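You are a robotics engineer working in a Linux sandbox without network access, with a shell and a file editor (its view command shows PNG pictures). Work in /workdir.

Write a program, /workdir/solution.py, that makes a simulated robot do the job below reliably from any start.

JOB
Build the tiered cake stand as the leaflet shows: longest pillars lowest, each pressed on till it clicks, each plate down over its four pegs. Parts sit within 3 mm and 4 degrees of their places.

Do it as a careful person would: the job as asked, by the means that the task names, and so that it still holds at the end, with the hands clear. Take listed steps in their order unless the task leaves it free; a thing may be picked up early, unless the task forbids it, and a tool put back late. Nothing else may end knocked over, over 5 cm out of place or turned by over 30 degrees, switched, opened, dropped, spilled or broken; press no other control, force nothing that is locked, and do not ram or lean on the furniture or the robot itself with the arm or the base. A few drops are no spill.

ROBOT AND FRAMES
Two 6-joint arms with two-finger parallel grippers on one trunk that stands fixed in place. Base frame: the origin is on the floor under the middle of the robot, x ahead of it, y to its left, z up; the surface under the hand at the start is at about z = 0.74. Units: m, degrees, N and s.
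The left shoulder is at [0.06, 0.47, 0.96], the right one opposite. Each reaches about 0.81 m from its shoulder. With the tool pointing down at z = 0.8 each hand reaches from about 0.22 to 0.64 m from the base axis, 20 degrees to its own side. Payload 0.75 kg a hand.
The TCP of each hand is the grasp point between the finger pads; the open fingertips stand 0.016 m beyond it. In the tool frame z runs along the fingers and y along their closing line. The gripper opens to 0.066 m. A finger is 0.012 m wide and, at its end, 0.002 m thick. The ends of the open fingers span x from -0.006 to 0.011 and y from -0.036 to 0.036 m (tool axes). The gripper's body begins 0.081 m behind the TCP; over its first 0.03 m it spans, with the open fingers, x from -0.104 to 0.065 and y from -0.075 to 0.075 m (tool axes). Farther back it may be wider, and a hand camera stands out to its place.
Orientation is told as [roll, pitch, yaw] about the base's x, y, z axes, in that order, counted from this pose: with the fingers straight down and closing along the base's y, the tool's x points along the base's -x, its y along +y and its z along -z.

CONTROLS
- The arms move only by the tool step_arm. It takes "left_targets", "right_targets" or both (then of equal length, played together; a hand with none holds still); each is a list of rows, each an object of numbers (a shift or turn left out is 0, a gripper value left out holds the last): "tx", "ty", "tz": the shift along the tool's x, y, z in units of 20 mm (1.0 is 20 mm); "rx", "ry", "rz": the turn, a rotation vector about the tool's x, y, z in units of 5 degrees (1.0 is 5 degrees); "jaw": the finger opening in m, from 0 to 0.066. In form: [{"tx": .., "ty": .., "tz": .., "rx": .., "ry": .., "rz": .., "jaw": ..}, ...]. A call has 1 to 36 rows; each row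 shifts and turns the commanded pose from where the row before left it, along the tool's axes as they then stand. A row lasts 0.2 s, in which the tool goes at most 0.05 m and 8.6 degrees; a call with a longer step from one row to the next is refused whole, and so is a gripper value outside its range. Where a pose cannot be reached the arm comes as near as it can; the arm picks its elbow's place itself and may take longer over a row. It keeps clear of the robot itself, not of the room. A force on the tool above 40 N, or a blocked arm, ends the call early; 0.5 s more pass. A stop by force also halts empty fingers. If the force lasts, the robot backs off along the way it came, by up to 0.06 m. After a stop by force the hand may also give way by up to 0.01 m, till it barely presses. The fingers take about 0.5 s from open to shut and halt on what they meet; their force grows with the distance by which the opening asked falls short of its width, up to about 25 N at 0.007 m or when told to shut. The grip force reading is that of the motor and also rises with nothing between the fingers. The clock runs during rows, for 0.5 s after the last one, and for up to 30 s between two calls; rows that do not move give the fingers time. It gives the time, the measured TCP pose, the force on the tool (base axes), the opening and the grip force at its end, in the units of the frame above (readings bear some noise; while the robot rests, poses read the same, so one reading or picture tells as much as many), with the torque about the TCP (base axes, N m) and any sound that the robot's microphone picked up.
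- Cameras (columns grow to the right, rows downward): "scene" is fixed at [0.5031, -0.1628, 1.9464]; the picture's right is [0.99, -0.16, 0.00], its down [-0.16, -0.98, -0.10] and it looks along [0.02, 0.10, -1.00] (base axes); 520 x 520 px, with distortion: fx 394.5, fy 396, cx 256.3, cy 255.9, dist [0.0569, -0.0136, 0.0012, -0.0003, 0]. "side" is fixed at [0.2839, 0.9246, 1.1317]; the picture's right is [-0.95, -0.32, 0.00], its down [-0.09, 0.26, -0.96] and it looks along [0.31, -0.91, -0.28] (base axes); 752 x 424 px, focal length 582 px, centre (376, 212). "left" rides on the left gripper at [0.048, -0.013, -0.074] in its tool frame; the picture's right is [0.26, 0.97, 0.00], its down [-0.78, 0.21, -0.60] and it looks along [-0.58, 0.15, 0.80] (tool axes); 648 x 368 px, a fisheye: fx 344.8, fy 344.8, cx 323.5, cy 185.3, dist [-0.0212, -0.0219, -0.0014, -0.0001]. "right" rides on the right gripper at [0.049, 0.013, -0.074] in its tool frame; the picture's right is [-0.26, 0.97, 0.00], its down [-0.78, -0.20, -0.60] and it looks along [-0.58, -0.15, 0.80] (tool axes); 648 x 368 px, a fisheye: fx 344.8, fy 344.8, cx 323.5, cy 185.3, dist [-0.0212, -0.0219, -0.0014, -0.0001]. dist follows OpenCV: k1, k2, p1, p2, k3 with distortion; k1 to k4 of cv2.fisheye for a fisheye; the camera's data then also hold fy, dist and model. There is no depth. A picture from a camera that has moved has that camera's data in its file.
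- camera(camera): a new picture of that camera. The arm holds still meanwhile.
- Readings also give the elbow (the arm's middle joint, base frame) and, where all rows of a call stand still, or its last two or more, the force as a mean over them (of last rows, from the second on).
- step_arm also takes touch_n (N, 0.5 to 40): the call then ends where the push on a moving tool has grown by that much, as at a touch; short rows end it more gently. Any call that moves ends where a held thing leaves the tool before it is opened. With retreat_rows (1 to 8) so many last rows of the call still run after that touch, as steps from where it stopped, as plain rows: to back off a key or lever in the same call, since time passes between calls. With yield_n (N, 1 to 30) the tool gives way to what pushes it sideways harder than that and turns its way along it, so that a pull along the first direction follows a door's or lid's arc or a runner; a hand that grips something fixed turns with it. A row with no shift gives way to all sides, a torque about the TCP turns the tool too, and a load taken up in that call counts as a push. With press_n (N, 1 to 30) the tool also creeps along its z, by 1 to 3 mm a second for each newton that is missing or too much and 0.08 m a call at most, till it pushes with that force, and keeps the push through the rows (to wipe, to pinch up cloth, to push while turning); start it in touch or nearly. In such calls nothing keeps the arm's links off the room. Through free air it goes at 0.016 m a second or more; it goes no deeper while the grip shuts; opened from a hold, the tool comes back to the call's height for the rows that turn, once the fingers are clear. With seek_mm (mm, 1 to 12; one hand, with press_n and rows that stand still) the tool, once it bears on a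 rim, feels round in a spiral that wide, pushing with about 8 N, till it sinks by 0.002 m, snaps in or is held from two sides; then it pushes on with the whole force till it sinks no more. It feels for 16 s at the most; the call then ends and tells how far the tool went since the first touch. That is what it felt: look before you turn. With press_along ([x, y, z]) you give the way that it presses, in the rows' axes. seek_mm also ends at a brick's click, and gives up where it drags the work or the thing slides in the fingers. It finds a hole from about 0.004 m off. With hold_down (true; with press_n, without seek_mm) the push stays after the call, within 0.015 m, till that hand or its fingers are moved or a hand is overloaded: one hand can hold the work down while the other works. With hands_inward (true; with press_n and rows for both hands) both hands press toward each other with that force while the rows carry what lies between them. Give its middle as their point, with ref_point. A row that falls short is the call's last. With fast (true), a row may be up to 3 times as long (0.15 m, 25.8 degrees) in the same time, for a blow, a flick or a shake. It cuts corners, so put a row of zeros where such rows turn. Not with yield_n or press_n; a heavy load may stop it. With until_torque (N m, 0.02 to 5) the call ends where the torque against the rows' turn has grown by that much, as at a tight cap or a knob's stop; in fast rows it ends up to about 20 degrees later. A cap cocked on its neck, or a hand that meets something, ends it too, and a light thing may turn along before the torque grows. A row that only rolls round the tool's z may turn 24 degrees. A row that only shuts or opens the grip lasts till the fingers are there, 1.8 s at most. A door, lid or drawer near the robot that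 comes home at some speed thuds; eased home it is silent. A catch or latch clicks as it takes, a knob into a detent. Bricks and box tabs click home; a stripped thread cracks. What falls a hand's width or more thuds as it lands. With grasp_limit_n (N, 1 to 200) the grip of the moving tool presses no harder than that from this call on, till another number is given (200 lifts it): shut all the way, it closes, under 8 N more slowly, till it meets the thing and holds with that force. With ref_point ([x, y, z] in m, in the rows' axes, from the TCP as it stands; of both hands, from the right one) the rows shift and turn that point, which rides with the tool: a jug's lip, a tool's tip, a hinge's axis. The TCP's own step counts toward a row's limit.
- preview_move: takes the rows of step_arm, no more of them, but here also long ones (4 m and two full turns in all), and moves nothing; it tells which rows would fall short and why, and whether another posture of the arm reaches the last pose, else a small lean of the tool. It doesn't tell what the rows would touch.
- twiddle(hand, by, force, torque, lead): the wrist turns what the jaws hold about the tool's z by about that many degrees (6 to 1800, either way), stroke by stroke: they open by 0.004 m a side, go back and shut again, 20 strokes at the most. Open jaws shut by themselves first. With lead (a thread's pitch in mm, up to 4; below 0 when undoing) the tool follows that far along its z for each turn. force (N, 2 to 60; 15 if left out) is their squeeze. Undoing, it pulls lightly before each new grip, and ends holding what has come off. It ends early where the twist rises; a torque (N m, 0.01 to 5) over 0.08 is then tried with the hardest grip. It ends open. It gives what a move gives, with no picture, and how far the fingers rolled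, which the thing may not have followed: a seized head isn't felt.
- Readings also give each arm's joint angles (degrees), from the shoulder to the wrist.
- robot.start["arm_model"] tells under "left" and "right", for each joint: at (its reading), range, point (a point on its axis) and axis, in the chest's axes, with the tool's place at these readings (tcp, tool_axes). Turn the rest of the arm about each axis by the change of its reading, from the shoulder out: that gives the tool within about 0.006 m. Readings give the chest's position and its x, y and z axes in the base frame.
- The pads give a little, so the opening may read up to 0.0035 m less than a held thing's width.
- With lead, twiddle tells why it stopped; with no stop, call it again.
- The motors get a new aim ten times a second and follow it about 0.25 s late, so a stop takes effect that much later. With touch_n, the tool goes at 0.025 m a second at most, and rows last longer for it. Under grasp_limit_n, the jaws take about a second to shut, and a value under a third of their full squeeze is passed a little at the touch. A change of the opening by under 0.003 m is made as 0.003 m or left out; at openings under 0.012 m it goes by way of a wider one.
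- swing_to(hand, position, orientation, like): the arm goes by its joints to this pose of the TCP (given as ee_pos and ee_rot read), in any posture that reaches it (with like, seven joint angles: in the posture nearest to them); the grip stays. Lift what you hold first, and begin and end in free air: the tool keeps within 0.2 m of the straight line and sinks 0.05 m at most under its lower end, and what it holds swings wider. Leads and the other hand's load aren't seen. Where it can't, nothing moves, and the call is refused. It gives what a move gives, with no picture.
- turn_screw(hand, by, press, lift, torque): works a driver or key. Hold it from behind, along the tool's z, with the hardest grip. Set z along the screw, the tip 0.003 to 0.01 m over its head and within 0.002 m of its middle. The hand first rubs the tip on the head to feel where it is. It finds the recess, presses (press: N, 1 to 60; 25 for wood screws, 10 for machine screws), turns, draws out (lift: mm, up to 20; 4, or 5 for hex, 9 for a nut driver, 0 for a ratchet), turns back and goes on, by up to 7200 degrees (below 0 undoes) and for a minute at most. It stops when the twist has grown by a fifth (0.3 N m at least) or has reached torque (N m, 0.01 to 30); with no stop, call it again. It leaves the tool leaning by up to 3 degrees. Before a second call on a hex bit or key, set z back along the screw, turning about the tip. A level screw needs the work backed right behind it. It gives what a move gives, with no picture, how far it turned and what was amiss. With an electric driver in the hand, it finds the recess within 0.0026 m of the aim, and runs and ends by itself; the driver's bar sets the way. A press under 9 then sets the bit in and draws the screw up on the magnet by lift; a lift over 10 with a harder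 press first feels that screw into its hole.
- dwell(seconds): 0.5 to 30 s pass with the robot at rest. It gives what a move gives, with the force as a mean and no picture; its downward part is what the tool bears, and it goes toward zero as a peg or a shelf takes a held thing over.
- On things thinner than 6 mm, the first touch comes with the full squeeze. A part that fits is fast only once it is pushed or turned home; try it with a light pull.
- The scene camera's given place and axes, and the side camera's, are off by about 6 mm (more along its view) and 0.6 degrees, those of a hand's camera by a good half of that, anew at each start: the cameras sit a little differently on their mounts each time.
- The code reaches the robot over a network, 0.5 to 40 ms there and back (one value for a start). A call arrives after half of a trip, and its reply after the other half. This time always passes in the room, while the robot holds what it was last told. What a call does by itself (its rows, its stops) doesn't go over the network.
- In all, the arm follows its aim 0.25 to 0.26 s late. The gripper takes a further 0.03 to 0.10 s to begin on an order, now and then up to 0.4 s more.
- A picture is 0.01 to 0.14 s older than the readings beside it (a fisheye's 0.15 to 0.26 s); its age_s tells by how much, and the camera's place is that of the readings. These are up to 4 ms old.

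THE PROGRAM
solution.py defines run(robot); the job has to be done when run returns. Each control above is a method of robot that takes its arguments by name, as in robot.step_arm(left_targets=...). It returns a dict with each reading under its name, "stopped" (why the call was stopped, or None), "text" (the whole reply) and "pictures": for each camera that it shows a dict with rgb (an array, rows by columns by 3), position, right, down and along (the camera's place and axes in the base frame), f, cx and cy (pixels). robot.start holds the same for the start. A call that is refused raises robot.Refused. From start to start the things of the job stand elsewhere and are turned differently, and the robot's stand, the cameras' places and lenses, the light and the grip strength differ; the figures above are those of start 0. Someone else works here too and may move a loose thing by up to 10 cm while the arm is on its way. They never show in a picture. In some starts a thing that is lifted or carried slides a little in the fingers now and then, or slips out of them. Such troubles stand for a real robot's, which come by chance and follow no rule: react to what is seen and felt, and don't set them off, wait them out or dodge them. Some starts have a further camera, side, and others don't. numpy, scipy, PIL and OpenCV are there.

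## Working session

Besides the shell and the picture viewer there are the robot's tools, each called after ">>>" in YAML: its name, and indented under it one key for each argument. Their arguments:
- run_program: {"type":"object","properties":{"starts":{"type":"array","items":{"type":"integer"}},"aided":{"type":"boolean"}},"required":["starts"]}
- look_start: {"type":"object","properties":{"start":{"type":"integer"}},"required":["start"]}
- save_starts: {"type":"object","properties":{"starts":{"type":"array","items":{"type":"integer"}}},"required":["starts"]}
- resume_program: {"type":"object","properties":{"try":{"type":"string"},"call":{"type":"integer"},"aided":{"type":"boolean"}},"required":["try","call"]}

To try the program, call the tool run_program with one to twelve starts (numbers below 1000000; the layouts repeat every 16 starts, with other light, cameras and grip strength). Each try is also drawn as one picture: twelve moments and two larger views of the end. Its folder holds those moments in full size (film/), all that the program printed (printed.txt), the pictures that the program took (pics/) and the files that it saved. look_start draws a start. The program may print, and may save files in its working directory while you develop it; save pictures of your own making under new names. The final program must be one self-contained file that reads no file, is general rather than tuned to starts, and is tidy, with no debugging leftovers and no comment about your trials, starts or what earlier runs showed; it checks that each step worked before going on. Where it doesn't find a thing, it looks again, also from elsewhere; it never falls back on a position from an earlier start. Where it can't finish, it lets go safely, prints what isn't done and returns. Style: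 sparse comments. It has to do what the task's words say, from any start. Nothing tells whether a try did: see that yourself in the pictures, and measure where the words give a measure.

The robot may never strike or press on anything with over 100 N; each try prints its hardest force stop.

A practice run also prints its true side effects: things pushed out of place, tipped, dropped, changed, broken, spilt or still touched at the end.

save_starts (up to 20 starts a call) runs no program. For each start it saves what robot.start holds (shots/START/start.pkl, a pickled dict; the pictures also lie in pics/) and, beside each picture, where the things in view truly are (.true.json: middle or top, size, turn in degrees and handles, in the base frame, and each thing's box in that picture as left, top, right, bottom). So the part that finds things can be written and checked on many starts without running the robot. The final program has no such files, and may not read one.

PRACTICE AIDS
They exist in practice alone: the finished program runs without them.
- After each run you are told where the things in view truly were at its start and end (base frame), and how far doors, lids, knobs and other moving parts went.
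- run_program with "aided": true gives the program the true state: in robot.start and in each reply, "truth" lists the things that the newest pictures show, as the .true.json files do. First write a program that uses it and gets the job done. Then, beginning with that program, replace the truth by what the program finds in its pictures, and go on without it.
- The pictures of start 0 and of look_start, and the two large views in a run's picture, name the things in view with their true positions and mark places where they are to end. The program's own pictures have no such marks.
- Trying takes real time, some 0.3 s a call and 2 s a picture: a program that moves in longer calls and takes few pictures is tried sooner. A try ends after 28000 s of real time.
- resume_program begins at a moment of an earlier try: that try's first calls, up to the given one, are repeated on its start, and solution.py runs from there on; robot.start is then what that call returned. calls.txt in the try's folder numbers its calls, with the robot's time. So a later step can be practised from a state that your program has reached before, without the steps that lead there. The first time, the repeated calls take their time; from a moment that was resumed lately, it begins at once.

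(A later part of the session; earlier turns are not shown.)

View /workdir/v/a.png

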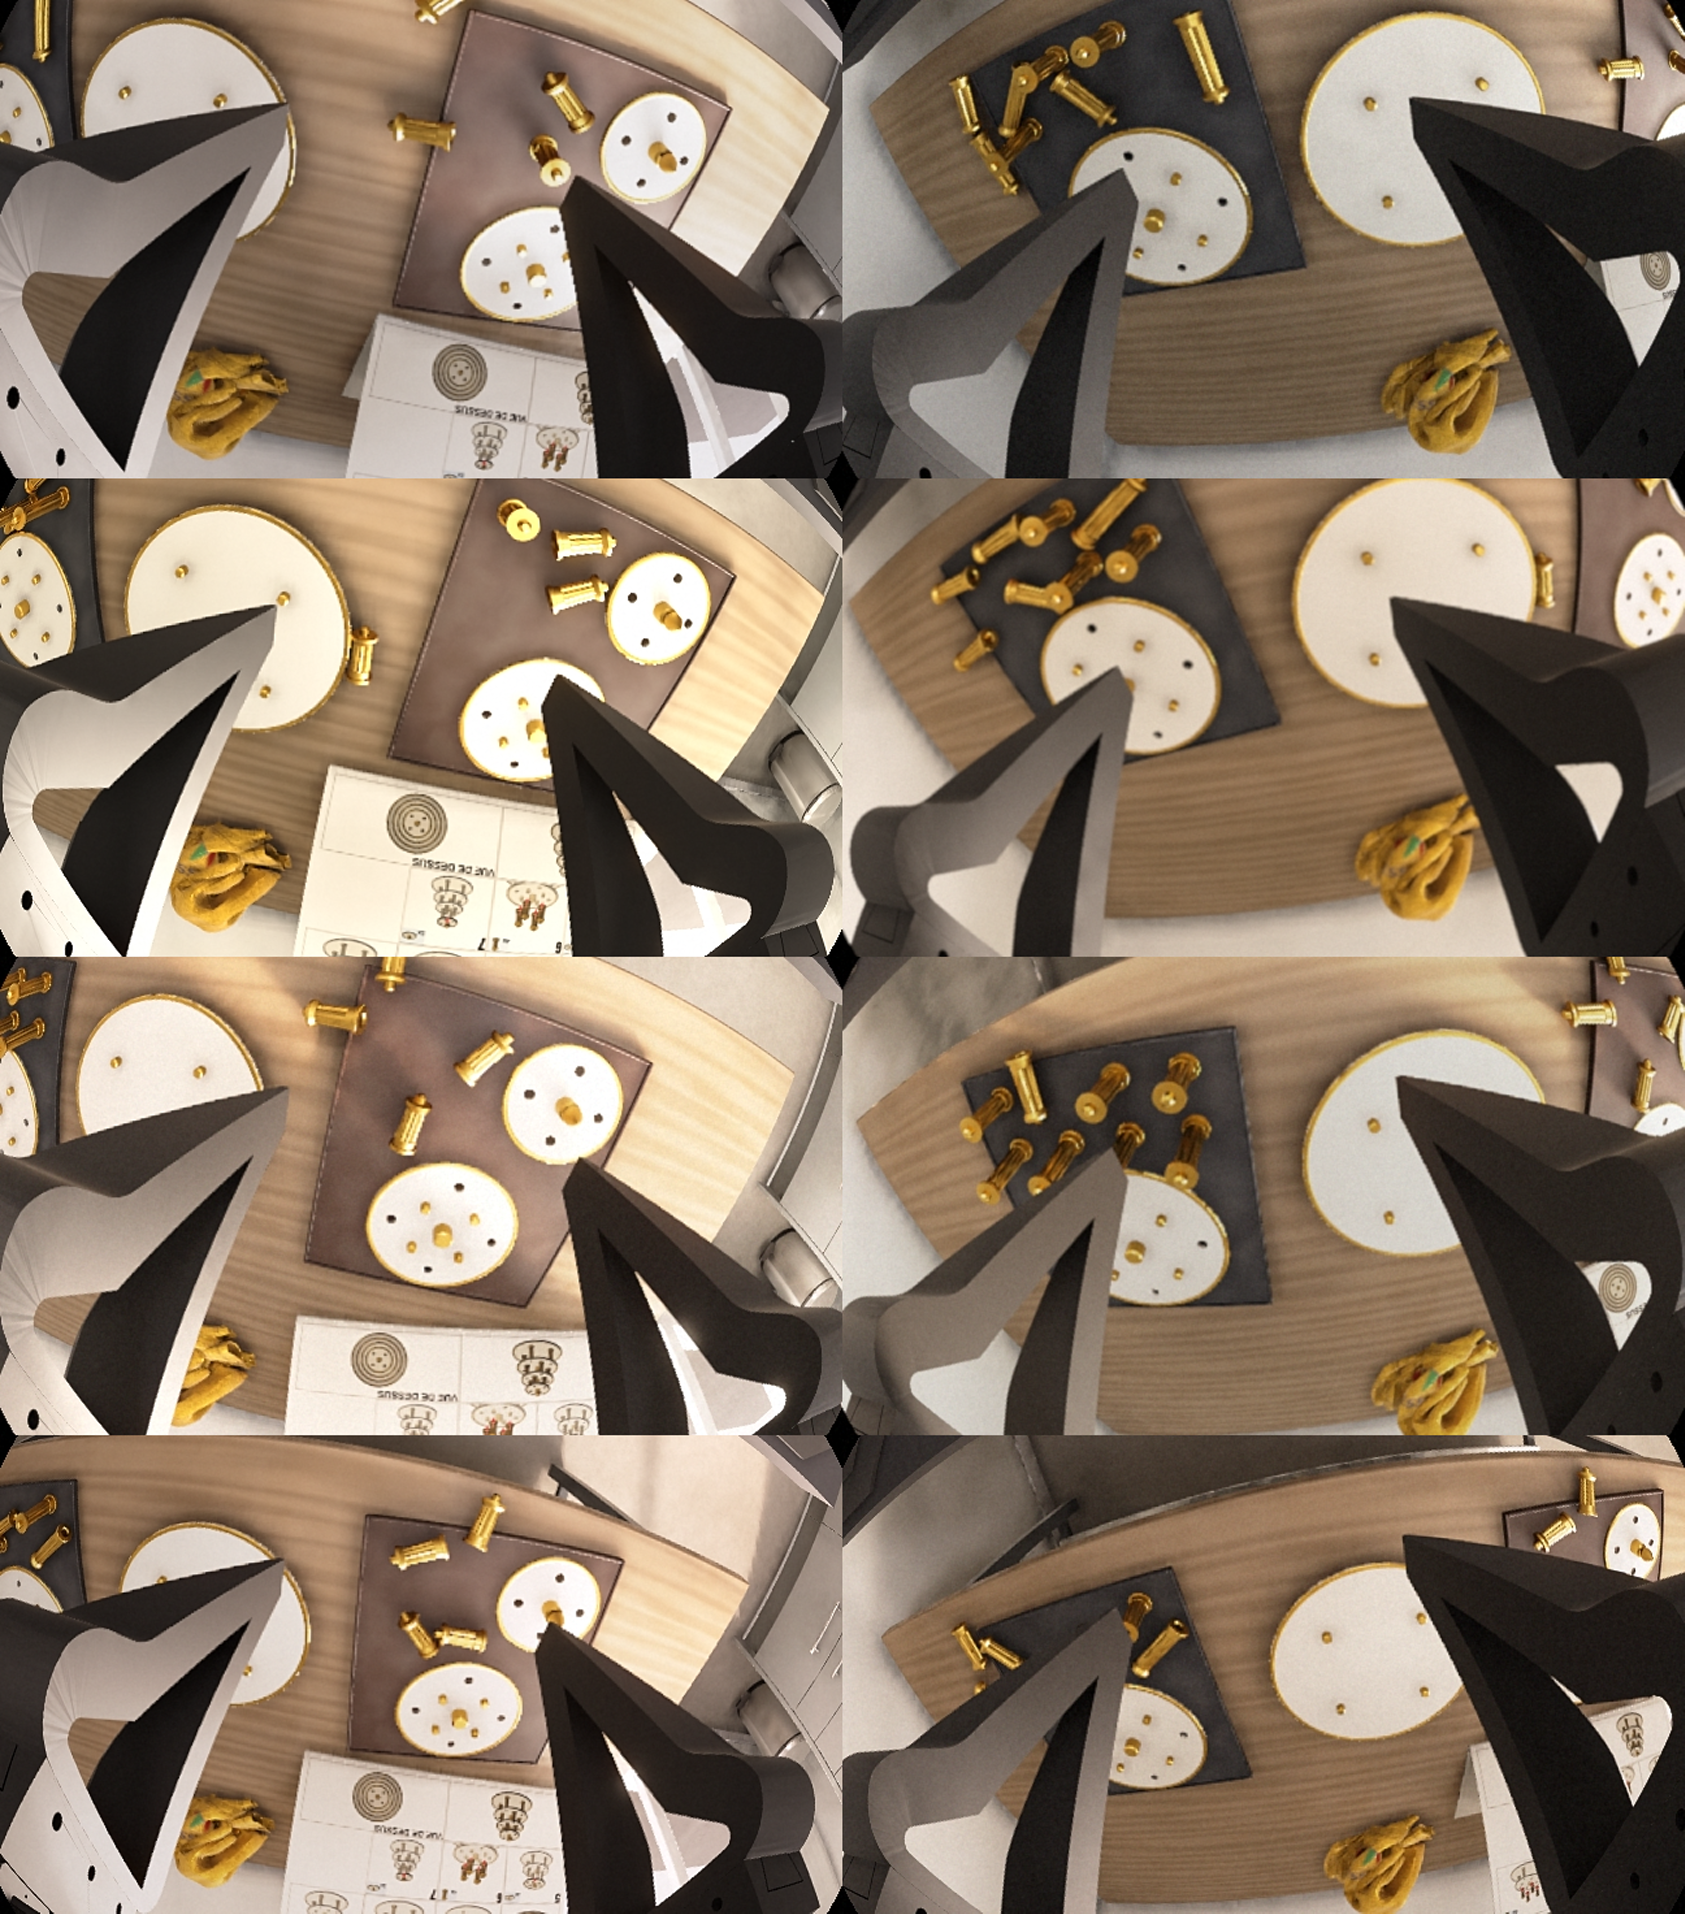

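```bash
cd /workdir; cat > solution.py <<'EOF'
import time, os, pickle
import numpy as np
from scipy.spatial.transform import Rotation as Rot
R0=np.diag([-1.,1,-1])
def rot(rpy): return Rot.from_euler('xyz',rpy,degrees=True).as_matrix()@R0
def run(robot):
    print(os.getcwd(), os.listdir('.'), os.cpu_count(), [m for m in dir(robot) if not m.startswith('_')])
    log=[]
    def step(rows,**k):
        t=time.time()
        r=robot.step_arm(right_targets=rows,**k)
        print('dt %.2f'%(time.time()-t), r['clock'], r['right_ee_pos'], r['right_ee_rot'], r['right_contact_force'], r['right_opening'], r['stopped'], list(r['pictures']))
        log.append(r)
        return r
    r=step([{}]); print(r['text']); print(r.keys())
    r=step([{}]); 
    r=step([{'tx':-1}]*5)
    r=step([{}])
    r=step([{}])
    r=step([{'ty':1}]*5)
    r=step([{}])
    for i in range(8): r=step([{'ty':0.05}])
    for i in range(8): r=step([{'ty':-0.05}])
    for i in range(8): r=step([{'tx':0.05}])
    for i in range(8): r=step([{'tx':-0.05}])
    r=step([{'tz':1}]*5)
    for i in range(8): r=step([{'tz':-0.05}])
    t=time.time(); r=robot.camera(camera='right'); print('cam',time.time()-t, r['text']); 
    t=time.time(); r=robot.camera(camera='scene'); print('cam',time.time()-t)
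    r=robot.preview_move(right_targets=[{'tx':-10},{'tx':-10},{'ry':12}]); print(r)
    r=step([{'jaw':0.0}]); 
    t=time.time(); r=robot.camera(camera='right'); print('cam',time.time()-t)
    r=step([{'jaw':0.025}]); 
    t=time.time(); r=robot.camera(camera='right'); print('cam',time.time()-t)
    t=time.time(); a=np.random.rand(600,600); 
    for i in range(20): a@a
    print('mm',time.time()-t)
EOF
python3 -c "
import time,numpy as np
t=time.time(); a=np.random.rand(600,600); 
for i in range(20): a@a
print('mm',time.time()-t)"; which gcc g++ cc
```

```text
mm 0.10023856163024902which: no gcc in (/usr/local/sbin:/usr/local/bin:/usr/sbin:/usr/bin:/sbin:/bin)
which: no g++ in (/usr/local/sbin:/usr/local/bin:/usr/sbin:/usr/bin:/sbin:/bin)
which: no cc in (/usr/local/sbin:/usr/local/bin:/usr/sbin:/usr/bin:/sbin:/bin)
```

>>> run_program:
  starts: [0]

```text
start 0: the program ran to its end; ended at 41 s after 55 calls; force stops 0; side effects: none; picture: runs/003_start0/film.png
truly, at the start (base frame, m): cake stand base middle [0.552, -0.077, 0.754], turned -91.0 degrees; large cake plate middle [0.595, -0.361, 0.759], turned -87.0 degrees; medium cake plate middle [0.631, 0.215, 0.759], turned -88.0 degrees; small cake plate middle [0.463, 0.299, 0.77], turned -84.0 degrees; long pillar middle [0.446, -0.278, 0.76], turned -123.0 degrees; long pillar middle [0.463, -0.337, 0.789], turned -87.0 degrees; long pillar middle [0.466, -0.397, 0.789], turned -87.0 degrees; long pillar middle [0.526, -0.534, 0.752], turned -4.0 degrees; medium pillar middle [0.404, -0.28, 0.782], turned -87.0 degrees; medium pillar middle [0.407, -0.34, 0.782], turned -87.0 degrees; medium pillar middle [0.471, -0.479, 0.76], turned 162.0 degrees; medium pillar middle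 [0.407, -0.444, 0.761], turned 27.0 degrees; short pillar middle [0.462, 0.19, 0.76], turned 91.0 degrees; short pillar middle [0.562, 0.092, 0.757], turned -97.0 degrees; short pillar middle [0.347, 0.2, 0.752], turned -6.0 degrees; short pillar middle [0.392, 0.074, 0.752], turned -138.0 degrees
truly, at the end (base frame, m): cake stand base middle [0.552, -0.077, 0.754], turned -91.0 degrees; large cake plate middle [0.595, -0.361, 0.759], turned -87.0 degrees; medium cake plate middle [0.631, 0.215, 0.759], turned -88.0 degrees; small cake plate middle [0.463, 0.299, 0.77], turned -84.0 degrees; long pillar middle [0.446, -0.278, 0.76], turned -123.0 degrees; long pillar middle [0.463, -0.337, 0.789], turned -87.0 degrees; long pillar middle [0.466, -0.397, 0.789], turned -87.0 degrees; long pillar middle [0.526, -0.534, 0.752], turned -4.0 degrees; medium pillar middle [0.404, -0.28, 0.782], turned -87.0 degrees; medium pillar middle [0.407, -0.34, 0.782], turned -87.0 degrees; medium pillar middle [0.471, -0.479, 0.76], turned 162.0 degrees; medium pillar middle [0.407, -0.444, 0.761], turned 27.0 degrees; short pillar middle [0.462, 0.19, 0.76], turned 91.0 degrees; short pillar middle [0.562, 0.092, 0.757], turned -97.0 degrees; short pillar middle [0.347, 0.2, 0.752], turned -6.0 degrees; short pillar middle [0.392, 0.074, 0.752], turned -138.0 degrees
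.4608, -0.1107, 1.0065] [-1.3, 1.6, 0.2] [14.3, 10.9, 3.2] 0.0659 None []
dt 0.86 23.4 [0.4604, -0.111, 1.0074] [-1.3, 1.6, 0.1] [13.2, 11.3, 4.1] 0.0659 None []
dt 1.03 24.1 [0.4599, -0.1105, 1.0075] [-1.3, 1.6, 0.1] [11.6, 10.2, 3.0] 0.0659 None []
dt 1.02 24.9 [0.4593, -0.1109, 1.0074] [-1.3, 1.5, 0.1] [13.3, 12.3, 3.6] 0.0659 None []
dt 0.99 25.6 [0.4593, -0.1109, 1.0076] [-1.3, 1.5, 0.1] [13.0, 12.0, 4.1] 0.0659 None []
dt 0.94 26.3 [0.4593, -0.1109, 1.0077] [-1.3, 1.5, 0.1] [5.2, 4.7, -0.4] 0.0659 None []
dt 0.91 27.1 [0.4598, -0.1104, 1.0105] [-1.0, 1.2, 0.1] [-4.9, -4.7, -4.0] 0.0659 None []
dt 1.38 27.8 [0.46, -0.1102, 1.0144] [-0.8, 0.9, 0.2] [-6.4, -6.0, -4.0] 0.0659 None []
dt 0.94 28.6 [0.4599, -0.1102, 1.0153] [-0.7, 0.8, 0.2] [-7.2, -7.3, -4.4] 0.0659 None []
dt 0.89 29.3 [0.4605, -0.1098, 1.0203] [-0.4, 0.5, 0.2] [-10.2, -9.3, -5.6] 0.0659 None []
dt 0.89 30.1 [0.4619, -0.1093, 1.0204] [-0.4, 0.5, 0.2] [-10.0, -9.1, -4.8] 0.0659 None []
dt 0.80 30.8 [0.4633, -0.1096, 1.0202] [-0.4, 0.4, 0.2] [-9.6, -8.5, -4.5] 0.0659 None []
dt 1.75 32.3 [0.4636, -0.1104, 0.9102] [-1.0, 1.2, 0.1] [7.8, 6.9, 0.8] 0.0659 None []
dt 1.49 33.1 [0.4632, -0.1106, 0.9092] [-1.0, 1.3, 0.1] [9.8, 9.3, 0.1] 0.0659 None []
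dt 0.92 33.8 [0.463, -0.1109, 0.9093] [-1.1, 1.3, 0.1] [0.6, 1.1, -2.3] 0.0659 None []
dt 0.94 34.5 [0.4626, -0.1112, 0.9094] [-1.2, 1.4, 0.1] [1.7, 2.0, -2.7] 0.0659 None []
dt 0.88 35.2 [0.4623, -0.1114, 0.9097] [-1.2, 1.5, 0.1] [2.0, 1.8, -3.1] 0.0659 None []
dt 0.92 36.0 [0.462, -0.1116, 0.9111] [-1.3, 1.6, 0.1] [-1.5, -1.3, -3.5] 0.0659 None []
dt 0.79 36.7 [0.4618, -0.1118, 0.9114] [-1.4, 1.6, 0.1] [-0.4, -0.2, -4.1] 0.0659 None []
dt 0.72 37.4 [0.4614, -0.1124, 0.9114] [-1.5, 1.7, 0.1] [0.0, 0.4, -3.2] 0.0659 None []
dt 1.58 38.3 [0.4624, -0.1114, 0.9154] [-1.3, 1.5, 0.1] [-0.9, -1.8, -4.1] 0.0659 None []
cam 1.5864856243133545 taken
cam 0.8110706806182861
{'stopped': None, 'text': 'right hand would fall short: row 1, 2, 3 (row 1: the arm is stretched; short by 0.15 m and 0.0 degrees; no clear posture reaches the last pose from here)', 'right hand would fall short': 'row 1, 2, 3 (row 1: the arm is stretched; short by 0.15 m and 0.0 degrees; no clear posture reaches the last pose from here)', 'pictures': {}}
dt 1.63 39.7 [0.4625, -0.1114, 0.9159] [-1.3, 1.5, 0.1] [2.6, 1.5, -2.1] 0.0 None []
cam 1.446824312210083
dt 0.99 40.7 [0.4625, -0.1114, 0.9161] [-1.2, 1.5, 0.1] [2.3, 1.8, -2.4] 0.0252 None []
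cam 1.457524299621582
mm 0.1359715461730957
```

```bash
cd /workdir; ls -R runs/003_start0 | head -40; head -c 7000 runs/003_start0/printed.txt; head -20 runs/003_start0/calls.txt
```

```text
runs/003_start0:
calls.txt
film
film.png
pics
printed.txt
solution.py

runs/003_start0/film:
00_0s.png
01_7s.png
02_12s.png
03_12s.png
04_17s.png
05_22s.png
06_27s.png
07_32s.png
08_37s.png
09_37s.png
10_38s.png
11_41s.png

runs/003_start0/pics:
000_left.json
000_left.png
000_right.json
000_right.png
000_scene.json
000_scene.png
000_side.json
000_side.png
056_right.json
056_right.png
057_scene.json
057_scene.png
060_right.json
060_right.png
062_right.json
062_right.png
/workdir/runs/003_start0 ['.link', 'solution.py', 'printed.txt', 'pics'] 2 ['Refused', 'start']
dt 1.27 1.3 [0.367, -0.1984, 1.0208] [-0.4, 0.6, 0.2] [-0.8, -0.8, -0.4] 0.0659 None []
clock: 1.3
left_ee_pos: [0.2762, 0.0834, 1.0785]
left_ee_rot: [0.8, 0.5, -0.2]
left_contact_force: [-2.8, 2.6, -2.0]
left_mean force: [-1.6, 2.4, -1.83]
left_ft_torque: [-0.07, -0.13, 0.02]
left_opening: 0.0659
left_finger_force: 0.1
left_joint angles: [60.7, 18.3, 0.0, 61.7, 0.1, 101.0, 60.5]
left_elbow: [0.1341, 0.338, 1.226]
right_ee_pos: [0.367, -0.1984, 1.0208]
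right_ee_rot: [-0.4, 0.6, 0.2]
right_contact_force: [-0.8, -0.8, -0.4]
right_mean force: [-0.86, -0.26, -0.1]
right_ft_torque: [-0.03, -0.07, -0.01]
right_opening: 0.0659
right_finger_force: 0.0
right_joint angles: [41.5, 10.5, 0.0, 83.9, 0.1, 86.3, 41.2]
right_elbow: [0.1451, -0.3949, 1.2439]
right joints allow a turn about the tool's z of: [130.0, -210.0]
chest position: [-0.0001, 0.0, 0.96]
chest axes: [[1.0, 0.0, 0.0], [0.0, 1.0, 0.0], [0.0, 0.0, 1.0]]
dict_keys(['stopped', 'text', 'clock', 'left_ee_pos', 'left_ee_rot', 'left_contact_force', 'left_mean force', 'left_ft_torque', 'left_opening', 'left_finger_force', 'left_joint angles', 'left_elbow', 'right_ee_pos', 'right_ee_rot', 'right_contact_force', 'right_mean force', 'right_ft_torque', 'right_opening', 'right_finger_force', 'right_joint angles', 'right_elbow', "right joints allow a turn about the tool's z of", 'chest position', 'chest axes', 'pictures'])
dt 0.91 2.0 [0.367, -0.1984, 1.0208] [-0.4, 0.6, 0.2] [-0.4, -0.1, -0.4] 0.0659 None []
dt 1.69 3.5 [0.4656, -0.1985, 1.0204] [-0.3, 0.7, 0.1] [-8.0, -5.4, -4.4] 0.0659 None []
dt 0.65 4.2 [0.4663, -0.198, 1.0211] [-0.2, 0.6, 0.2] [-8.1, -5.7, -4.2] 0.0659 None []
dt 0.68 5.0 [0.4664, -0.198, 1.0212] [-0.2, 0.6, 0.2] [-8.4, -5.7, -3.9] 0.0659 None []
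dt 1.36 6.5 [0.467, -0.1084, 1.0202] [-0.4, 0.6, 0.3] [-4.5, -4.3, -0.7] 0.0659 None []
dt 1.66 7.2 [0.4671, -0.1083, 1.0203] [-0.3, 0.5, 0.3] [-4.0, -3.3, -1.1] 0.0659 None []
dt 0.83 8.0 [0.467, -0.1084, 1.0203] [-0.4, 0.6, 0.2] [-4.3, -3.4, -0.8] 0.0659 None []
dt 0.76 8.7 [0.467, -0.1084, 1.0203] [-0.4, 0.6, 0.2] [-3.6, -4.0, -1.0] 0.0659 None []
dt 0.89 9.4 [0.4667, -0.1079, 1.0205] [-0.4, 0.6, 0.2] [-0.5, -0.8, 0.7] 0.0659 None []
dt 0.77 10.3 [0.4662, -0.1058, 1.0122] [-0.9, 1.2, 0.2] [0.0, -0.4, -1.3] 0.0659 None []
dt 0.88 11.0 [0.4663, -0.1058, 1.013] [-0.8, 1.0, 0.2] [-1.5, -2.5, -1.2] 0.0659 None []
dt 0.64 11.7 [0.4665, -0.1058, 1.0142] [-0.7, 0.9, 0.2] [-2.8, -1.4, -1.6] 0.0659 None []
dt 1.32 12.4 [0.4658, -0.105, 1.0144] [-0.7, 0.9, 0.2] [1.2, 1.4, 0.4] 0.0659 None []
dt 0.63 13.2 [0.4649, -0.1045, 1.0195] [-0.3, 0.4, 0.1] [-2.5, -3.3, -0.5] 0.0659 None []
dt 0.70 13.9 [0.4644, -0.1043, 1.0199] [-0.3, 0.4, 0.2] [-2.7, -2.2, -0.6] 0.0659 None []
dt 0.88 14.6 [0.4644, -0.1043, 1.0199] [-0.3, 0.5, 0.2] [-2.2, -2.3, 0.1] 0.0659 None []
dt 0.64 15.4 [0.464, -0.1046, 1.0163] [-0.7, 0.9, 0.2] [1.8, 1.6, 0.8] 0.0659 None []
dt 0.81 16.1 [0.4646, -0.1044, 1.0061] [-1.4, 1.6, 0.2] [8.3, 7.5, 1.0] 0.0659 None []
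dt 0.83 16.8 [0.4642, -0.1055, 1.0067] [-1.3, 1.5, 0.2] [10.4, 9.3, 2.5] 0.0659 None []
dt 1.46 17.6 [0.4639, -0.1069, 1.0069] [-1.3, 1.6, 0.2] [11.1, 10.1, 2.9] 0.0659 None []
dt 0.83 18.3 [0.4638, -0.1064, 1.0062] [-1.3, 1.6, 0.2] [12.1, 10.3, 3.3] 0.0659 None []
dt 0.69 19.0 [0.4638, -0.108, 1.0071] [-1.3, 1.5, 0.2] [11.5, 11.1, 3.7] 0.0659 None []
dt 0.88 19.8 [0.4638, -0.108, 1.0072] [-1.3, 1.5, 0.2] [11.6, 9.7, 3.9] 0.0659 None []
dt 0.86 20.5 [0.4631, -0.1086, 1.0062] [-1.4, 1.6, 0.2] [12.1, 11.9, 4.2] 0.0659 None []
dt 0.71 21.2 [0.4631, -0.1087, 1.0063] [-1.3, 1.6, 0.2] [10.7, 10.5, 2.9] 0.0659 None []
dt 0.88 21.9 [0.4619, -0.1097, 1.0069] [-1.3, 1.6, 0.2] [12.3, 11.5, 4.2] 0.0659 None []
dt 1.52 22.7 [0.4608, -0.1107, 1.0065] [-1.3, 1.6, 0.2] [14.3, 10.9, 3.2] 0.0659 None []
dt 0.86 23.4 [0.4604, -0.111, 1.0074] [-1.3, 1.6, 0.1] [13.2, 11.3, 4.1] 0.0659 None []
dt 1.03 24.1 [0.4599, -0.1105, 1.0075] [-1.3, 1.6, 0.1] [11.6, 10.2, 3.0] 0.0659 None []
dt 1.02 24.9 [0.4593, -0.1109, 1.0074] [-1.3, 1.5, 0.1] [13.3, 12.3, 3.6] 0.0659 None []
dt 0.99 25.6 [0.4593, -0.1109, 1.0076] [-1.3, 1.5, 0.1] [13.0, 12.0, 4.1] 0.0659 None []
dt 0.94 26.3 [0.4593, -0.1109, 1.0077] [-1.3, 1.5, 0.1] [5.2, 4.7, -0.4] 0.0659 None []
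dt 0.91 27.1 [0.4598, -0.1104, 1.0105] [-1.0, 1.2, 0.1] [-4.9, -4.7, -4.0] 0.0659 None []
dt 1.38 27.8 [0.46, -0.1102, 1.0144] [-0.8, 0.9, 0.2] [-6.4, -6.0, -4.0] 0.0659 None []
dt 0.94 28.6 [0.4599, -0.1102, 1.0153] [-0.7, 0.8, 0.2] [-7.2, -7.3, -4.4] 0.0659 None []
dt 0.89 29.3 [0.4605, -0.1098, 1.0203] [-0.4, 0.5, 0.2] [-10.2, -9.3, -5.6] 0.0659 None []
dt 0.89 30.1 [0.4619, -0.1093, 1.0204] [-0.4, 0.5, 0.2] [-10.0, -9.1, -4.8] 0.0659 None []
dt 0.80 30.8 [0.4633, -0.1096, 1.0202] [-0.4, 0.4, 0.2] [-9.6, -8.5, -4.5] 0.0659 None []
dt 1.75 32.3 [0.4636, -0.1104, 0.9102] [-1.0, 1.2, 0.1] [7.8, 6.9, 0.8] 0.0659 None []
dt 1.49 33.1 [0.4632, -0.1106, 0.9092] [-1.0, 1.3, 0.1] [9.8, 9.3, 0.1] 0.0659 None []
dt 0.92 33.8 [0.463, -0.1109, 0.9093] [-1.1, 1.3, 0.1] [0.6, 1.1, -2.3] 0.0659 None []
dt 0.94 34.5 [0.4626, -0.1112, 0.9094] [-1.2, 1.4, 0.1] [1.7, 2.0, -2.7] 0.0659 None []
dt 0.88 35.2 [0.4623, -0.1114, 0.9097] [-1.2, 1.5, 0.1] [2.0, 1.8, -3.1] 0.0659 None []
dt 0.92 36.0 [0.462, -0.1116, 0.9111] [-1.3, 1.6, 0.1] [-1.5, -1.3, -3.5] 0.0659 None []
dt 0.79 36.7 [0.4618, -0.1118, 0.9114] [-1.4, 1.6, 0.1] [-0.4, -0.2, -4.1] 0.0659 None []
dt 0.72 37.4 [0.4614, -0.1124, 0.9114] [-1.5, 1.7, 0.1] [0.0, 0.4, -3.2] 0.0659 None []
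dt 1.58 38.3 [0.4624, -0.1114, 0.9154] [-1.3, 1.5, 0.1] [-0.9, -1.8, -4.1] 0.0659 None []
cam 1.5864856243133545 taken
cam 0.8110706806182861
{'stopped': None, 'text': 'right hand would fall short: row 1, 2, 3 (row 1: the arm is stretched; short by 0.15 m and 0.0 degrees; no clear posture reaches the last pose from here)', 'right hand would fall short': 'row 1, 2, 3 (row 1: the arm is stretched; short by 0.15 m and 0.0 degrees; no clear posture reaches the last pose from here)', 'pictures': {}}
dt 1.63 39.7 [0.4625, -0.1114, 0.9159] [-1.3, 1.5, 0.1] [2.6, 1.5, -2.1] 0.0 None []
cam 1.446824312210083
dt 0.99 40.7 [0.4625, -0.1114, 0.9161] [-1.2, 1.5, 0.1] [2.3, 1.8, -2.4] 0.0252 None []
cam 1.457524299621582
mm 0.1359715461730957
1 1.3 s step_arm
2 2.0 s step_arm
3 3.5 s step_arm
4 4.2 s step_arm
5 5.0 s step_arm
6 6.5 s step_arm
7 7.2 s step_arm
8 8.0 s step_arm
9 8.7 s step_arm
10 9.4 s step_arm
11 10.3 s step_arm
12 11.0 s step_arm
13 11.7 s step_arm
14 12.4 s step_arm
15 13.2 s step_arm
16 13.9 s step_arm
17 14.6 s step_arm
18 15.4 s step_arm
19 16.1 s step_arm
20 16.8 s step_arm
```

```bash
mkdir -p /workdir/src; cd /workdir; cat > src/kin.py <<'EOF'
import numpy as np
from scipy.spatial.transform import Rotation as Rot
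R0=np.diag([-1.,1,-1])
def rot(rpy): return Rot.from_euler('xyz',rpy,degrees=True).as_matrix()@R0
def rpy(R): return Rot.from_matrix(R@R0).as_euler('xyz',degrees=True)
def Rx(a): c,s=np.cos(a),np.sin(a); return np.array([[1,0,0],[0,c,-s],[0,s,c]])
def Ry(a): c,s=np.cos(a),np.sin(a); return np.array([[c,0,s],[0,1,0],[-s,0,c]])
def Rz(a): c,s=np.cos(a),np.sin(a); return np.array([[c,-s,0],[s,c,0],[0,0,1]])
def T(R,p):
    M=np.eye(4); M[:3,:3]=R; M[:3,3]=p; return M
L1,A1,L2,L3=0.30583,np.radians(11.21),0.3,0.19985
SG={'right':1,'left':-1}
def shoulder(h): return np.array([0.06,-0.47*SG[h],0.96])
def fk(h,q):
    s=SG[h]
    R=Rz(s*q[0])@Ry(q[1]); e=shoulder(h)+R@Ry(A1)@[0,0,L1]
    R=R@Ry(q[2]); w=e+R[:,2]*L2
    R=R@Rz(s*q[3])@Ry(q[4])@Rz(s*q[5])
    return T(R,w+R[:,2]*L3)
LO=np.radians([-175,-104,2,-175,-105,-175]); HI=np.radians([175,70,178,175,126,175])
def ik(h,M):
    s=SG[h]; w=M[:3,3]-M[:3,2]*L3-shoulder(h)
    d=np.linalg.norm(w); c=(d*d-L1*L1-L2*L2)/(2*L1*L2)
    if abs(c)>1: return []
    b=np.arccos(c); yaw=np.arctan2(w[1],w[0])
    a=np.arctan2(np.hypot(w[0],w[1]),w[2])-np.arctan2(L2*np.sin(b),L1+L2*c)
    W=(Rz(yaw)@Ry(a+b)).T@M[:3,:3]
    out=[]
    for k in (1,-1):
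        q4=np.arctan2(k*W[1,2],k*W[0,2]); q5=k*np.arccos(np.clip(W[2,2],-1,1)); q6=np.arctan2(k*W[2,1],-k*W[2,0])
        out.append(np.array([s*yaw,a-A1,b+A1,s*q4,q5,s*q6]))
    return out
def joints(r,h):
    q=np.radians(r[h+'_joint angles']); return q[[0,1,3,4,5,6]]
def pose(r,h): return T(rot(r[h+'_ee_rot']),r[h+'_ee_pos'])
EOF
cat > /tmp/t.py <<'EOF'
import sys; sys.path.insert(0,'src')
from kin import *
import pickle,json
np.set_printoptions(precision=4,suppress=True)
for i in range(16):
    s=pickle.load(open(f'shots/{i}/start.pkl','rb'))
    out=[]
    for h in SG:
        m=s['arm_model'][h]; q=np.radians(m['at'])[[0,1,3,4,5,6]]
        M=fk(h,q); P=np.array(m['point'])
        c=s['pictures'][h]; Mr=pose(s,h)
        if i<3: print(h,M[:3,3]-np.array(m['tcp'])-[0,0,.96], np.abs(M[:3,:3]-np.array(m['tool_axes']).T).max(), np.degrees(ik(h,M)[0]-q), np.linalg.norm(P[3]-P[1]), np.linalg.norm(P[5]-P[3]), np.linalg.norm(P[5]-m['tcp']), '\n', (np.linalg.inv(Mr)@T(np.array([c['right'],c['down'],c['along']]).T,c['position']))[:3].T.ravel(), c['f'],c['cx'],c['cy'],c['dist'])
    d=json.load(open(f'shots/{i}/pics/000_scene.true.json'))['things']
    D=lambda h,t: np.linalg.norm((np.array(t['centre'])-shoulder(h))[:2])
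    print(i,'base R %.3f L %.3f'%(D('right',d[0]),D('left',d[0])),'large %.3f med %.3f small %.3f'%(D('right',d[1]),D('left',d[2]),D('left',d[3])),'Rp',np.round([D('right',t) for t in d[4:12]],2),'Lp',np.round([D('left',t) for t in d[12:]],2))
EOF
python3 /tmp/t.py
```

```text
right [-0.0002 -0.     -0.0001] 0.0008661961302966546 [ 0.  0. -0. -0.  0. -0.] 0.30583662305224335 0.2999374934882266 0.19981714140683723 
 [-0.2558  0.9667  0.0024 -0.7767 -0.204  -0.5959 -0.5757 -0.1543  0.8031
  0.0486  0.0131 -0.0751] 344.8 323.5 185.3 [-0.0212 -0.0219 -0.0014 -0.0001]
left [-0.0001  0.0001 -0.0001] 0.0008117190561015156 [ 0. -0.  0. -0.  0.  0.] 0.3057879167004478 0.30004434672228036 0.19972894131797722 
 [ 0.2551  0.9669  0.002  -0.7767  0.2061 -0.5951 -0.5758  0.1503  0.8036
  0.0478 -0.0134 -0.0744] 344.8 323.5 185.3 [-0.0212 -0.0219 -0.0014 -0.0001]
0 base R 0.630 L 0.736 large 0.546 med 0.625 small 0.438 Rp [0.43 0.42 0.41 0.47 0.39 0.37 0.41 0.35] Lp [0.49 0.63 0.39 0.52]
right [-0.0001 -0.0001 -0.0001] 0.0008393695470818724 [ 0.  0. -0. -0.  0.  0.] 0.30585084600177254 0.30004779619253996 0.19972208190382953 
 [-0.2557  0.9667 -0.0008 -0.7752 -0.2056 -0.5973 -0.5777 -0.1521  0.802
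  0.0484  0.013  -0.0751] 344.8 323.5 185.3 [-0.0212 -0.0219 -0.0014 -0.0001]
left [-0.0001  0.0001 -0.0001] 0.000775450716395034 [ 0.  0.  0.  0. -0.  0.] 0.30582199070701244 0.30009126944981257 0.19972135589365497 
 [ 0.2555  0.9669  0.0006 -0.775   0.2051 -0.5976 -0.5779  0.1521  0.8018
  0.0477 -0.0136 -0.0745] 344.8 323.5 185.3 [-0.0212 -0.0219 -0.0014 -0.0001]
1 base R 0.590 L 0.662 large 0.459 med 0.500 small 0.326 Rp [0.38 0.33 0.28 0.31 0.32 0.3  0.27 0.25] Lp [0.4  0.46 0.35 0.39]
right [-0.0002 -0.0001 -0.0001] 0.0008985603002734663 [-0.  0. -0.  0.  0. -0.] 0.30584720041223196 0.2999567635510158 0.199718076297565 
 [-0.2554  0.9668  0.0006 -0.7757 -0.2046 -0.597  -0.5771 -0.1531  0.8023
  0.0485  0.0132 -0.0749] 344.8 323.5 185.3 [-0.0212 -0.0219 -0.0014 -0.0001]
left [-0.0002  0.0001 -0.    ] 0.0007882547563810242 [ 0.  0. -0.  0.  0.  0.] 0.3058649048191048 0.30004481331961064 0.19982594926585487 
 [ 0.2562  0.9666  0.0005 -0.7754  0.2058 -0.5971 -0.5772  0.1526  0.8023
  0.0481 -0.014  -0.0747] 344.8 323.5 185.3 [-0.0212 -0.0219 -0.0014 -0.0001]
2 base R 0.724 L 0.693 large 0.617 med 0.625 small 0.452 Rp [0.54 0.51 0.48 0.43 0.49 0.47 0.49 0.41] Lp [0.49 0.57 0.6  0.5 ]
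3 base R 0.644 L 0.599 large 0.523 med 0.532 small 0.359 Rp [0.45 0.42 0.39 0.32 0.41 0.34 0.38 0.28] Lp [0.43 0.46 0.44 0.37]
4 base R 0.658 L 0.623 large 0.523 med 0.528 small 0.356 Rp [0.45 0.42 0.36 0.42 0.41 0.35 0.35 0.33] Lp [0.4  0.45 0.4  0.33]
5 base R 0.621 L 0.629 large 0.457 med 0.474 small 0.299 Rp [0.38 0.35 0.33 0.34 0.33 0.3  0.26 0.25] Lp [0.35 0.53 0.32 0.36]
6 base R 0.682 L 0.719 large 0.601 med 0.642 small 0.467 Rp [0.51 0.49 0.44 0.41 0.46 0.44 0.43 0.4 ] Lp [0.54 0.56 0.51 0.55]
7 base R 0.711 L 0.682 large 0.574 med 0.569 small 0.398 Rp [0.49 0.45 0.44 0.4  0.39 0.41 0.45 0.37] Lp [0.45 0.54 0.41 0.43]
8 base R 0.595 L 0.701 large 0.593 med 0.665 small 0.490 Rp [0.49 0.44 0.45 0.45 0.44 0.4  0.53 0.4 ] Lp [0.57 0.63 0.52 0.59]
9 base R 0.630 L 0.676 large 0.507 med 0.555 small 0.381 Rp [0.45 0.41 0.38 0.35 0.41 0.36 0.31 0.3 ] Lp [0.39 0.48 0.48 0.41]
10 base R 0.679 L 0.767 large 0.642 med 0.684 small 0.510 Rp [0.54 0.51 0.51 0.58 0.48 0.48 0.46 0.45] Lp [0.59 0.69 0.55 0.58]
11 base R 0.692 L 0.631 large 0.572 med 0.563 small 0.391 Rp [0.47 0.36 0.44 0.42 0.45 0.42 0.38 0.42] Lp [0.45 0.47 0.39 0.42]
12 base R 0.667 L 0.674 large 0.554 med 0.572 small 0.397 Rp [0.41 0.47 0.42 0.41 0.42 0.4  0.34 0.36] Lp [0.48 0.5  0.37 0.44]
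13 base R 0.689 L 0.796 large 0.641 med 0.698 small 0.523 Rp [0.52 0.51 0.51 0.5  0.49 0.44 0.56 0.46] Lp [0.59 0.66 0.55 0.57]
14 base R 0.666 L 0.593 large 0.532 med 0.536 small 0.365 Rp [0.46 0.43 0.32 0.38 0.42 0.38 0.35 0.34] Lp [0.35 0.47 0.49 0.37]
15 base R 0.614 L 0.685 large 0.501 med 0.552 small 0.378 Rp [0.42 0.39 0.37 0.36 0.37 0.34 0.31 0.3 ] Lp [0.44 0.5  0.42 0.47]
```

```bash
cd /workdir; cat > src/exp_common.py <<'EOF'
import time, pickle
def tool(pos, az, tilt, spin=0):
    """tool z leans by tilt toward azimuth az; spin 0 = fisheye beneath, 180 = on top"""
    return T(Rz(np.radians(az))@Ry(-np.radians(tilt))@R0@Rz(np.radians(spin)), pos)
class Dev:
    def __init__(s, robot, cmd=None):
        s.robot=robot; s.r=robot.start; s.log=[]
        s.cmd={h:pose(s.r,h) for h in SG}
    def call(s,name,tag='',**k):
        t=time.time(); r=getattr(s.robot,name)(**k)
        if 'clock' in r and 'left_ee_pos' in r: s.r=r
        s.log.append(dict(name=name,tag=tag,args=k,r=r,last={a:b for a,b in s.r.items() if a!='pictures'},cmd={h:s.cmd[h].copy() for h in SG},dt=time.time()-t))
        return r
    def save(s): pickle.dump(s.log,open('log.pkl','wb'))
    def path(s,h,Ms,jaw=None,tag='',**k):
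        rows=[]; C=s.cmd[h]
        for M in Ms:
            D=np.linalg.inv(C)@M; C=M
            v=Rot.from_matrix(D[:3,:3]).as_rotvec(degrees=True)/5; t=D[:3,3]/0.02
            row=dict(zip(('tx','ty','tz','rx','ry','rz'),map(float,[*t,*v])))
            if jaw is not None: row['jaw']=jaw
            rows.append(row)
        s.cmd[h]=C
        for i in range(0,len(rows),36): r=s.call('step_arm',tag,**{h+'_targets':rows[i:i+36]},**k)
        return r
    def q(s,h,M=None):
        q0=joints(s.r,h); c=[q for q in ik(h,s.cmd[h] if M is None else M) if np.all(q>LO) and np.all(q<HI)]
        return min(c,key=lambda q:np.abs(q-q0).sum()) if c else None
    def gojoint(s,h,q1,**k):
        q0=s.q(h); n=1
        while True:
            Ms=[fk(h,q0+(q1-q0)*i/n) for i in range(n+1)]
            if all(np.linalg.norm(a[:3,3]-b[:3,3])<0.03 and Rot.from_matrix(a[:3,:3].T@b[:3,:3]).magnitude()<np.radians(8) for a,b in zip(Ms,Ms[1:])): break
            n+=1
        return s.path(h,Ms[1:],**k)
    def line(s,h,M,step=0.02,**k):
        C=s.cmd[h]; v=Rot.from_matrix(C[:3,:3].T@M[:3,:3]).as_rotvec()
        n=int(max(1,np.ceil(np.linalg.norm(M[:3,3]-C[:3,3])/step),np.ceil(np.linalg.norm(v)/np.radians(7))))
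        return s.path(h,[T(C[:3,:3]@Rot.from_rotvec(v*i/n).as_matrix(),C[:3,3]+(M[:3,3]-C[:3,3])*i/n) for i in range(1,n+1)],**k)
    def show(s,h,tag=''):
        M=pose(s.r,h); C=s.cmd[h]; q=s.q(h)
        print(tag,s.r['clock'],'pos',M[:3,3],'err mm',np.round((M[:3,3]-C[:3,3])*1e3,1),'dq',None if q is None else np.round(np.degrees(joints(s.r,h)-q),2),'F',s.r[h+'_contact_force'],'o',s.r[h+'_opening'],s.r['stopped'], s.r.get('sound',''))
np.set_printoptions(precision=4,suppress=True,linewidth=200)
EOF
cat > src/e2.py <<'EOF'
def run(robot):
    d=Dev(robot); h='right'
    rng=np.random.default_rng(0)
    tr={t['name']:np.array(t['centre']) for t in robot.start['truth']['things']} if isinstance(robot.start['truth'],dict) else {t['name']:np.array(t['centre']) for t in robot.start['truth']}
    B=tr['cake stand base']; P=tr['large cake plate']
    d.gojoint('left',d.q('left',tool([0.3,0.35,1.0],0,0)))
    CAM=np.array([0.048,0.013,-0.074]); AL=np.array([-0.58,-0.15,0.8])
    poses=[]
    while len(poses)<36:
        k=len(poses)
        tgt=B if k%3 else P
        v=(tgt-shoulder(h)); az0=np.degrees(np.arctan2(v[1],v[0]))
        if k<14: M=tool([0,0,0],az0+rng.uniform(-30,30),rng.uniform(-25,15),rng.uniform(-40,40))
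        else: M=tool([0,0,0],az0+rng.uniform(-35,35),rng.uniform(15,60),180+rng.uniform(-50,50))
        dist=rng.uniform(0.22,0.34)
        M[:3,3]=tgt+rng.normal(0,0.01,3)-M[:3,:3]@(AL*dist+CAM)
        q=[q for q in ik(h,M) if np.all(q>LO+.05) and np.all(q<HI-.05) and q[4]>0.2 and q[2]>0.6 and (k<14 or q[5]>0)]
        if not q or M[2,3]<0.88 or (M@[-0.104,0,-0.081,1])[2]<0.87: continue
        poses.append(q[0])
    for i,q in enumerate(poses):
        if i==14:
            qq=d.q(h).copy(); qq[1]-=0.3; d.gojoint(h,qq); qq[5]=q[5]; d.gojoint(h,qq)
        d.gojoint(h,q); d.show(h,'pose%d'%i)
        d.call('camera',tag='cal',camera=h)
    v=(B-shoulder(h)); az0=np.degrees(np.arctan2(v[1],v[0]))
    for sg in (1,-1):
        M=tool(B+[0,0,0.11],az0+sg*15,48,180); q=ik(h,M)[0]
        if q[5]>0: break
    d.gojoint(h,q); d.show(h,'B')
    d.call('camera',tag='cal',camera=h); d.call('camera',camera='side')
    for ax in range(3):
        for sg in (1,1,1,1,1,-1,-1,-1,-1,-1):
            M=d.cmd[h].copy(); M[ax,3]+=0.002*sg
            d.line(h,M); d.show(h,'ax%d %d'%(ax,sg))
            if ax<2 and 0: d.call('camera',tag='cal',camera=h)
        d.call('camera',tag='cal',camera=h)
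    d.save()
EOF
cat src/kin.py src/exp_common.py src/e2.py > solution.py
```

```text
(no output)
```

>>> run_program:
  starts: [4]
  aided: true

```text
start 4: the program ran to its end; ended at 115 s after 111 calls; force stops 0; side effects: none; picture: runs/004_start4/film.png
truly, at the start (base frame, m): cake stand base middle [0.495, 0.024, 0.754], turned -91.0 degrees; large cake plate middle [0.545, -0.275, 0.759], turned -90.0 degrees; medium cake plate middle [0.566, 0.318, 0.759], turned -92.0 degrees; small cake plate middle [0.407, 0.39, 0.77], turned -92.0 degrees; long pillar middle [0.419, -0.197, 0.76], turned 93.0 degrees; long pillar middle [0.414, -0.245, 0.789], turned -90.0 degrees; long pillar middle [0.349, -0.256, 0.76], turned -113.0 degrees; long pillar middle [0.477, -0.422, 0.758], turned -168.0 degrees; medium pillar middle [0.358, -0.185, 0.782], turned -90.0 degrees; medium pillar middle [0.372, -0.321, 0.76], turned -19.0 degrees; medium pillar middle [0.404, -0.426, 0.752], turned -96.0 degrees; medium pillar middle [0.375, -0.368, 0.76], turned 80.0 degrees; short pillar middle [0.375, 0.221, 0.76], turned -125.0 degrees; short pillar middle [0.431, 0.223, 0.775], turned -92.0 degrees; short pillar middle [0.407, 0.279, 0.76], turned -35.0 degrees; short pillar middle [0.309, 0.25, 0.752], turned -176.0 degrees
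truly, at the end (base frame, m): cake stand base middle [0.495, 0.024, 0.754], turned -91.0 degrees; large cake plate middle [0.545, -0.275, 0.759], turned -90.0 degrees; medium cake plate middle [0.566, 0.318, 0.759], turned -92.0 degrees; small cake plate middle [0.407, 0.39, 0.77], turned -92.0 degrees; long pillar middle [0.419, -0.197, 0.76], turned 93.0 degrees; long pillar middle [0.414, -0.245, 0.789], turned -90.0 degrees; long pillar middle [0.349, -0.256, 0.76], turned -113.0 degrees; long pillar middle [0.477, -0.422, 0.758], turned -168.0 degrees; medium pillar middle [0.358, -0.185, 0.782], turned -90.0 degrees; medium pillar middle [0.372, -0.321, 0.76], turned -19.0 degrees; medium pillar middle [0.404, -0.426, 0.752], turned -96.0 degrees; medium pillar middle [0.375, -0.368, 0.76], turned 80.0 degrees; short pillar middle [0.375, 0.221, 0.76], turned -125.0 degrees; short pillar middle [0.431, 0.223, 0.775], turned -92.0 degrees; short pillar middle [0.407, 0.279, 0.76], turned -35.0 degrees; short pillar middle [0.309, 0.25, 0.752], turned -176.0 degrees
ax1 1 102.3 pos [0.4941 0.0279 0.8573] err mm [-0.9 -2.1 -6.7] dq [-0.14  0.37  0.3   0.4   0.02 -0.43] F [-4.8, -4.8, -0.2] o 0.066 None 
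ax1 1 103.0 pos [0.4943 0.0298 0.8596] err mm [-0.7 -2.2 -4.4] dq [-0.09  0.1   0.43  0.51 -0.09 -0.66] F [-6.0, -5.4, -0.1] o 0.066 None 
ax1 1 103.7 pos [0.4958 0.0326 0.8643] err mm [ 0.8 -1.4  0.3] dq [-0.15 -0.17  0.16  0.31  0.   -0.29] F [-6.3, -6.4, 2.0] o 0.066 None 
ax1 -1 104.4 pos [0.4954 0.0337 0.865 ] err mm [0.4 1.7 1. ] dq [ 0.01  0.1  -0.37  0.41  0.11 -0.56] F [1.0, 2.0, 1.4] o 0.066 None 
ax1 -1 105.2 pos [0.4936 0.0327 0.8623] err mm [-1.4  2.7 -1.7] dq [ 0.16  0.47 -0.5   0.5   0.22 -0.53] F [3.7, 3.8, 0.2] o 0.066 None 
ax1 -1 105.9 pos [0.4926 0.0298 0.858 ] err mm [-2.4  1.8 -6. ] dq [ 0.12  0.74 -0.32  0.48  0.32 -0.59] F [5.8, 5.5, -1.1] o 0.066 None 
ax1 -1 106.7 pos [0.4932 0.0283 0.8568] err mm [-1.8  2.3 -7.2] dq [ 0.18  0.91 -0.63  0.37  0.41 -0.36] F [5.8, 4.6, -0.9] o 0.066 None 
ax1 -1 107.4 pos [0.4928 0.0262 0.8543] err mm [-2.2  2.2 -9.7] dq [ 0.14  1.17 -0.64  0.26  0.4  -0.22] F [7.2, 7.1, -1.4] o 0.066 None 
ax2 1 108.1 pos [0.4928 0.0259 0.8542] err mm [ -2.2   1.9 -11.8] dq [ 0.14  1.36 -0.59  0.48  0.22 -0.57] F [6.2, 4.4, -2.9] o 0.066 None 
ax2 1 108.9 pos [0.4931 0.0253 0.854 ] err mm [ -1.9   1.3 -14. ] dq [ 0.14  1.56 -0.53  0.5   0.03 -0.62] F [5.8, 5.2, -4.0] o 0.066 None 
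ax2 1 109.6 pos [0.4929 0.0248 0.8537] err mm [ -2.1   0.8 -16.3] dq [ 0.14  1.75 -0.37  0.51 -0.06 -0.56] F [3.6, 3.1, -4.3] o 0.066 None 
ax2 1 110.3 pos [0.4926 0.0248 0.8547] err mm [ -2.4   0.8 -17.3] dq [ 0.14  1.84 -0.31  0.61 -0.15 -0.7 ] F [4.8, 5.0, -5.5] o 0.066 None 
ax2 1 111.0 pos [0.4926 0.0247 0.8562] err mm [ -2.4   0.7 -17.8] dq [ 0.14  1.82 -0.24  0.72 -0.14 -0.84] F [6.2, 5.1, -4.2] o 0.066 None 
ax2 -1 111.7 pos [0.4926 0.0247 0.8565] err mm [ -2.4   0.7 -15.5] dq [ 0.14  1.54 -0.31  0.41  0.05 -0.4 ] F [5.2, 5.9, -3.5] o 0.066 None 
ax2 -1 112.5 pos [0.4925 0.0248 0.8569] err mm [ -2.5   0.8 -13.1] dq [ 0.14  1.35 -0.37  0.31  0.24 -0.26] F [3.1, 3.3, -2.6] o 0.066 None 
ax2 -1 113.3 pos [0.4927 0.0254 0.8575] err mm [ -2.3   1.4 -10.5] dq [ 0.14  1.16 -0.43  0.3   0.33 -0.32] F [4.5, 4.1, -2.3] o 0.066 None 
ax2 -1 114.0 pos [0.493  0.0255 0.8578] err mm [-2.   1.5 -8.2] dq [ 0.14  0.96 -0.49  0.08  0.42 -0.07] F [4.5, 3.1, -1.5] o 0.066 None 
ax2 -1 114.7 pos [0.4933 0.0261 0.8587] err mm [-1.7  2.1 -5.3] dq [ 0.14  0.77 -0.54  0.36  0.4  -0.42] F [4.2, 3.0, -0.8] o 0.066 None
```

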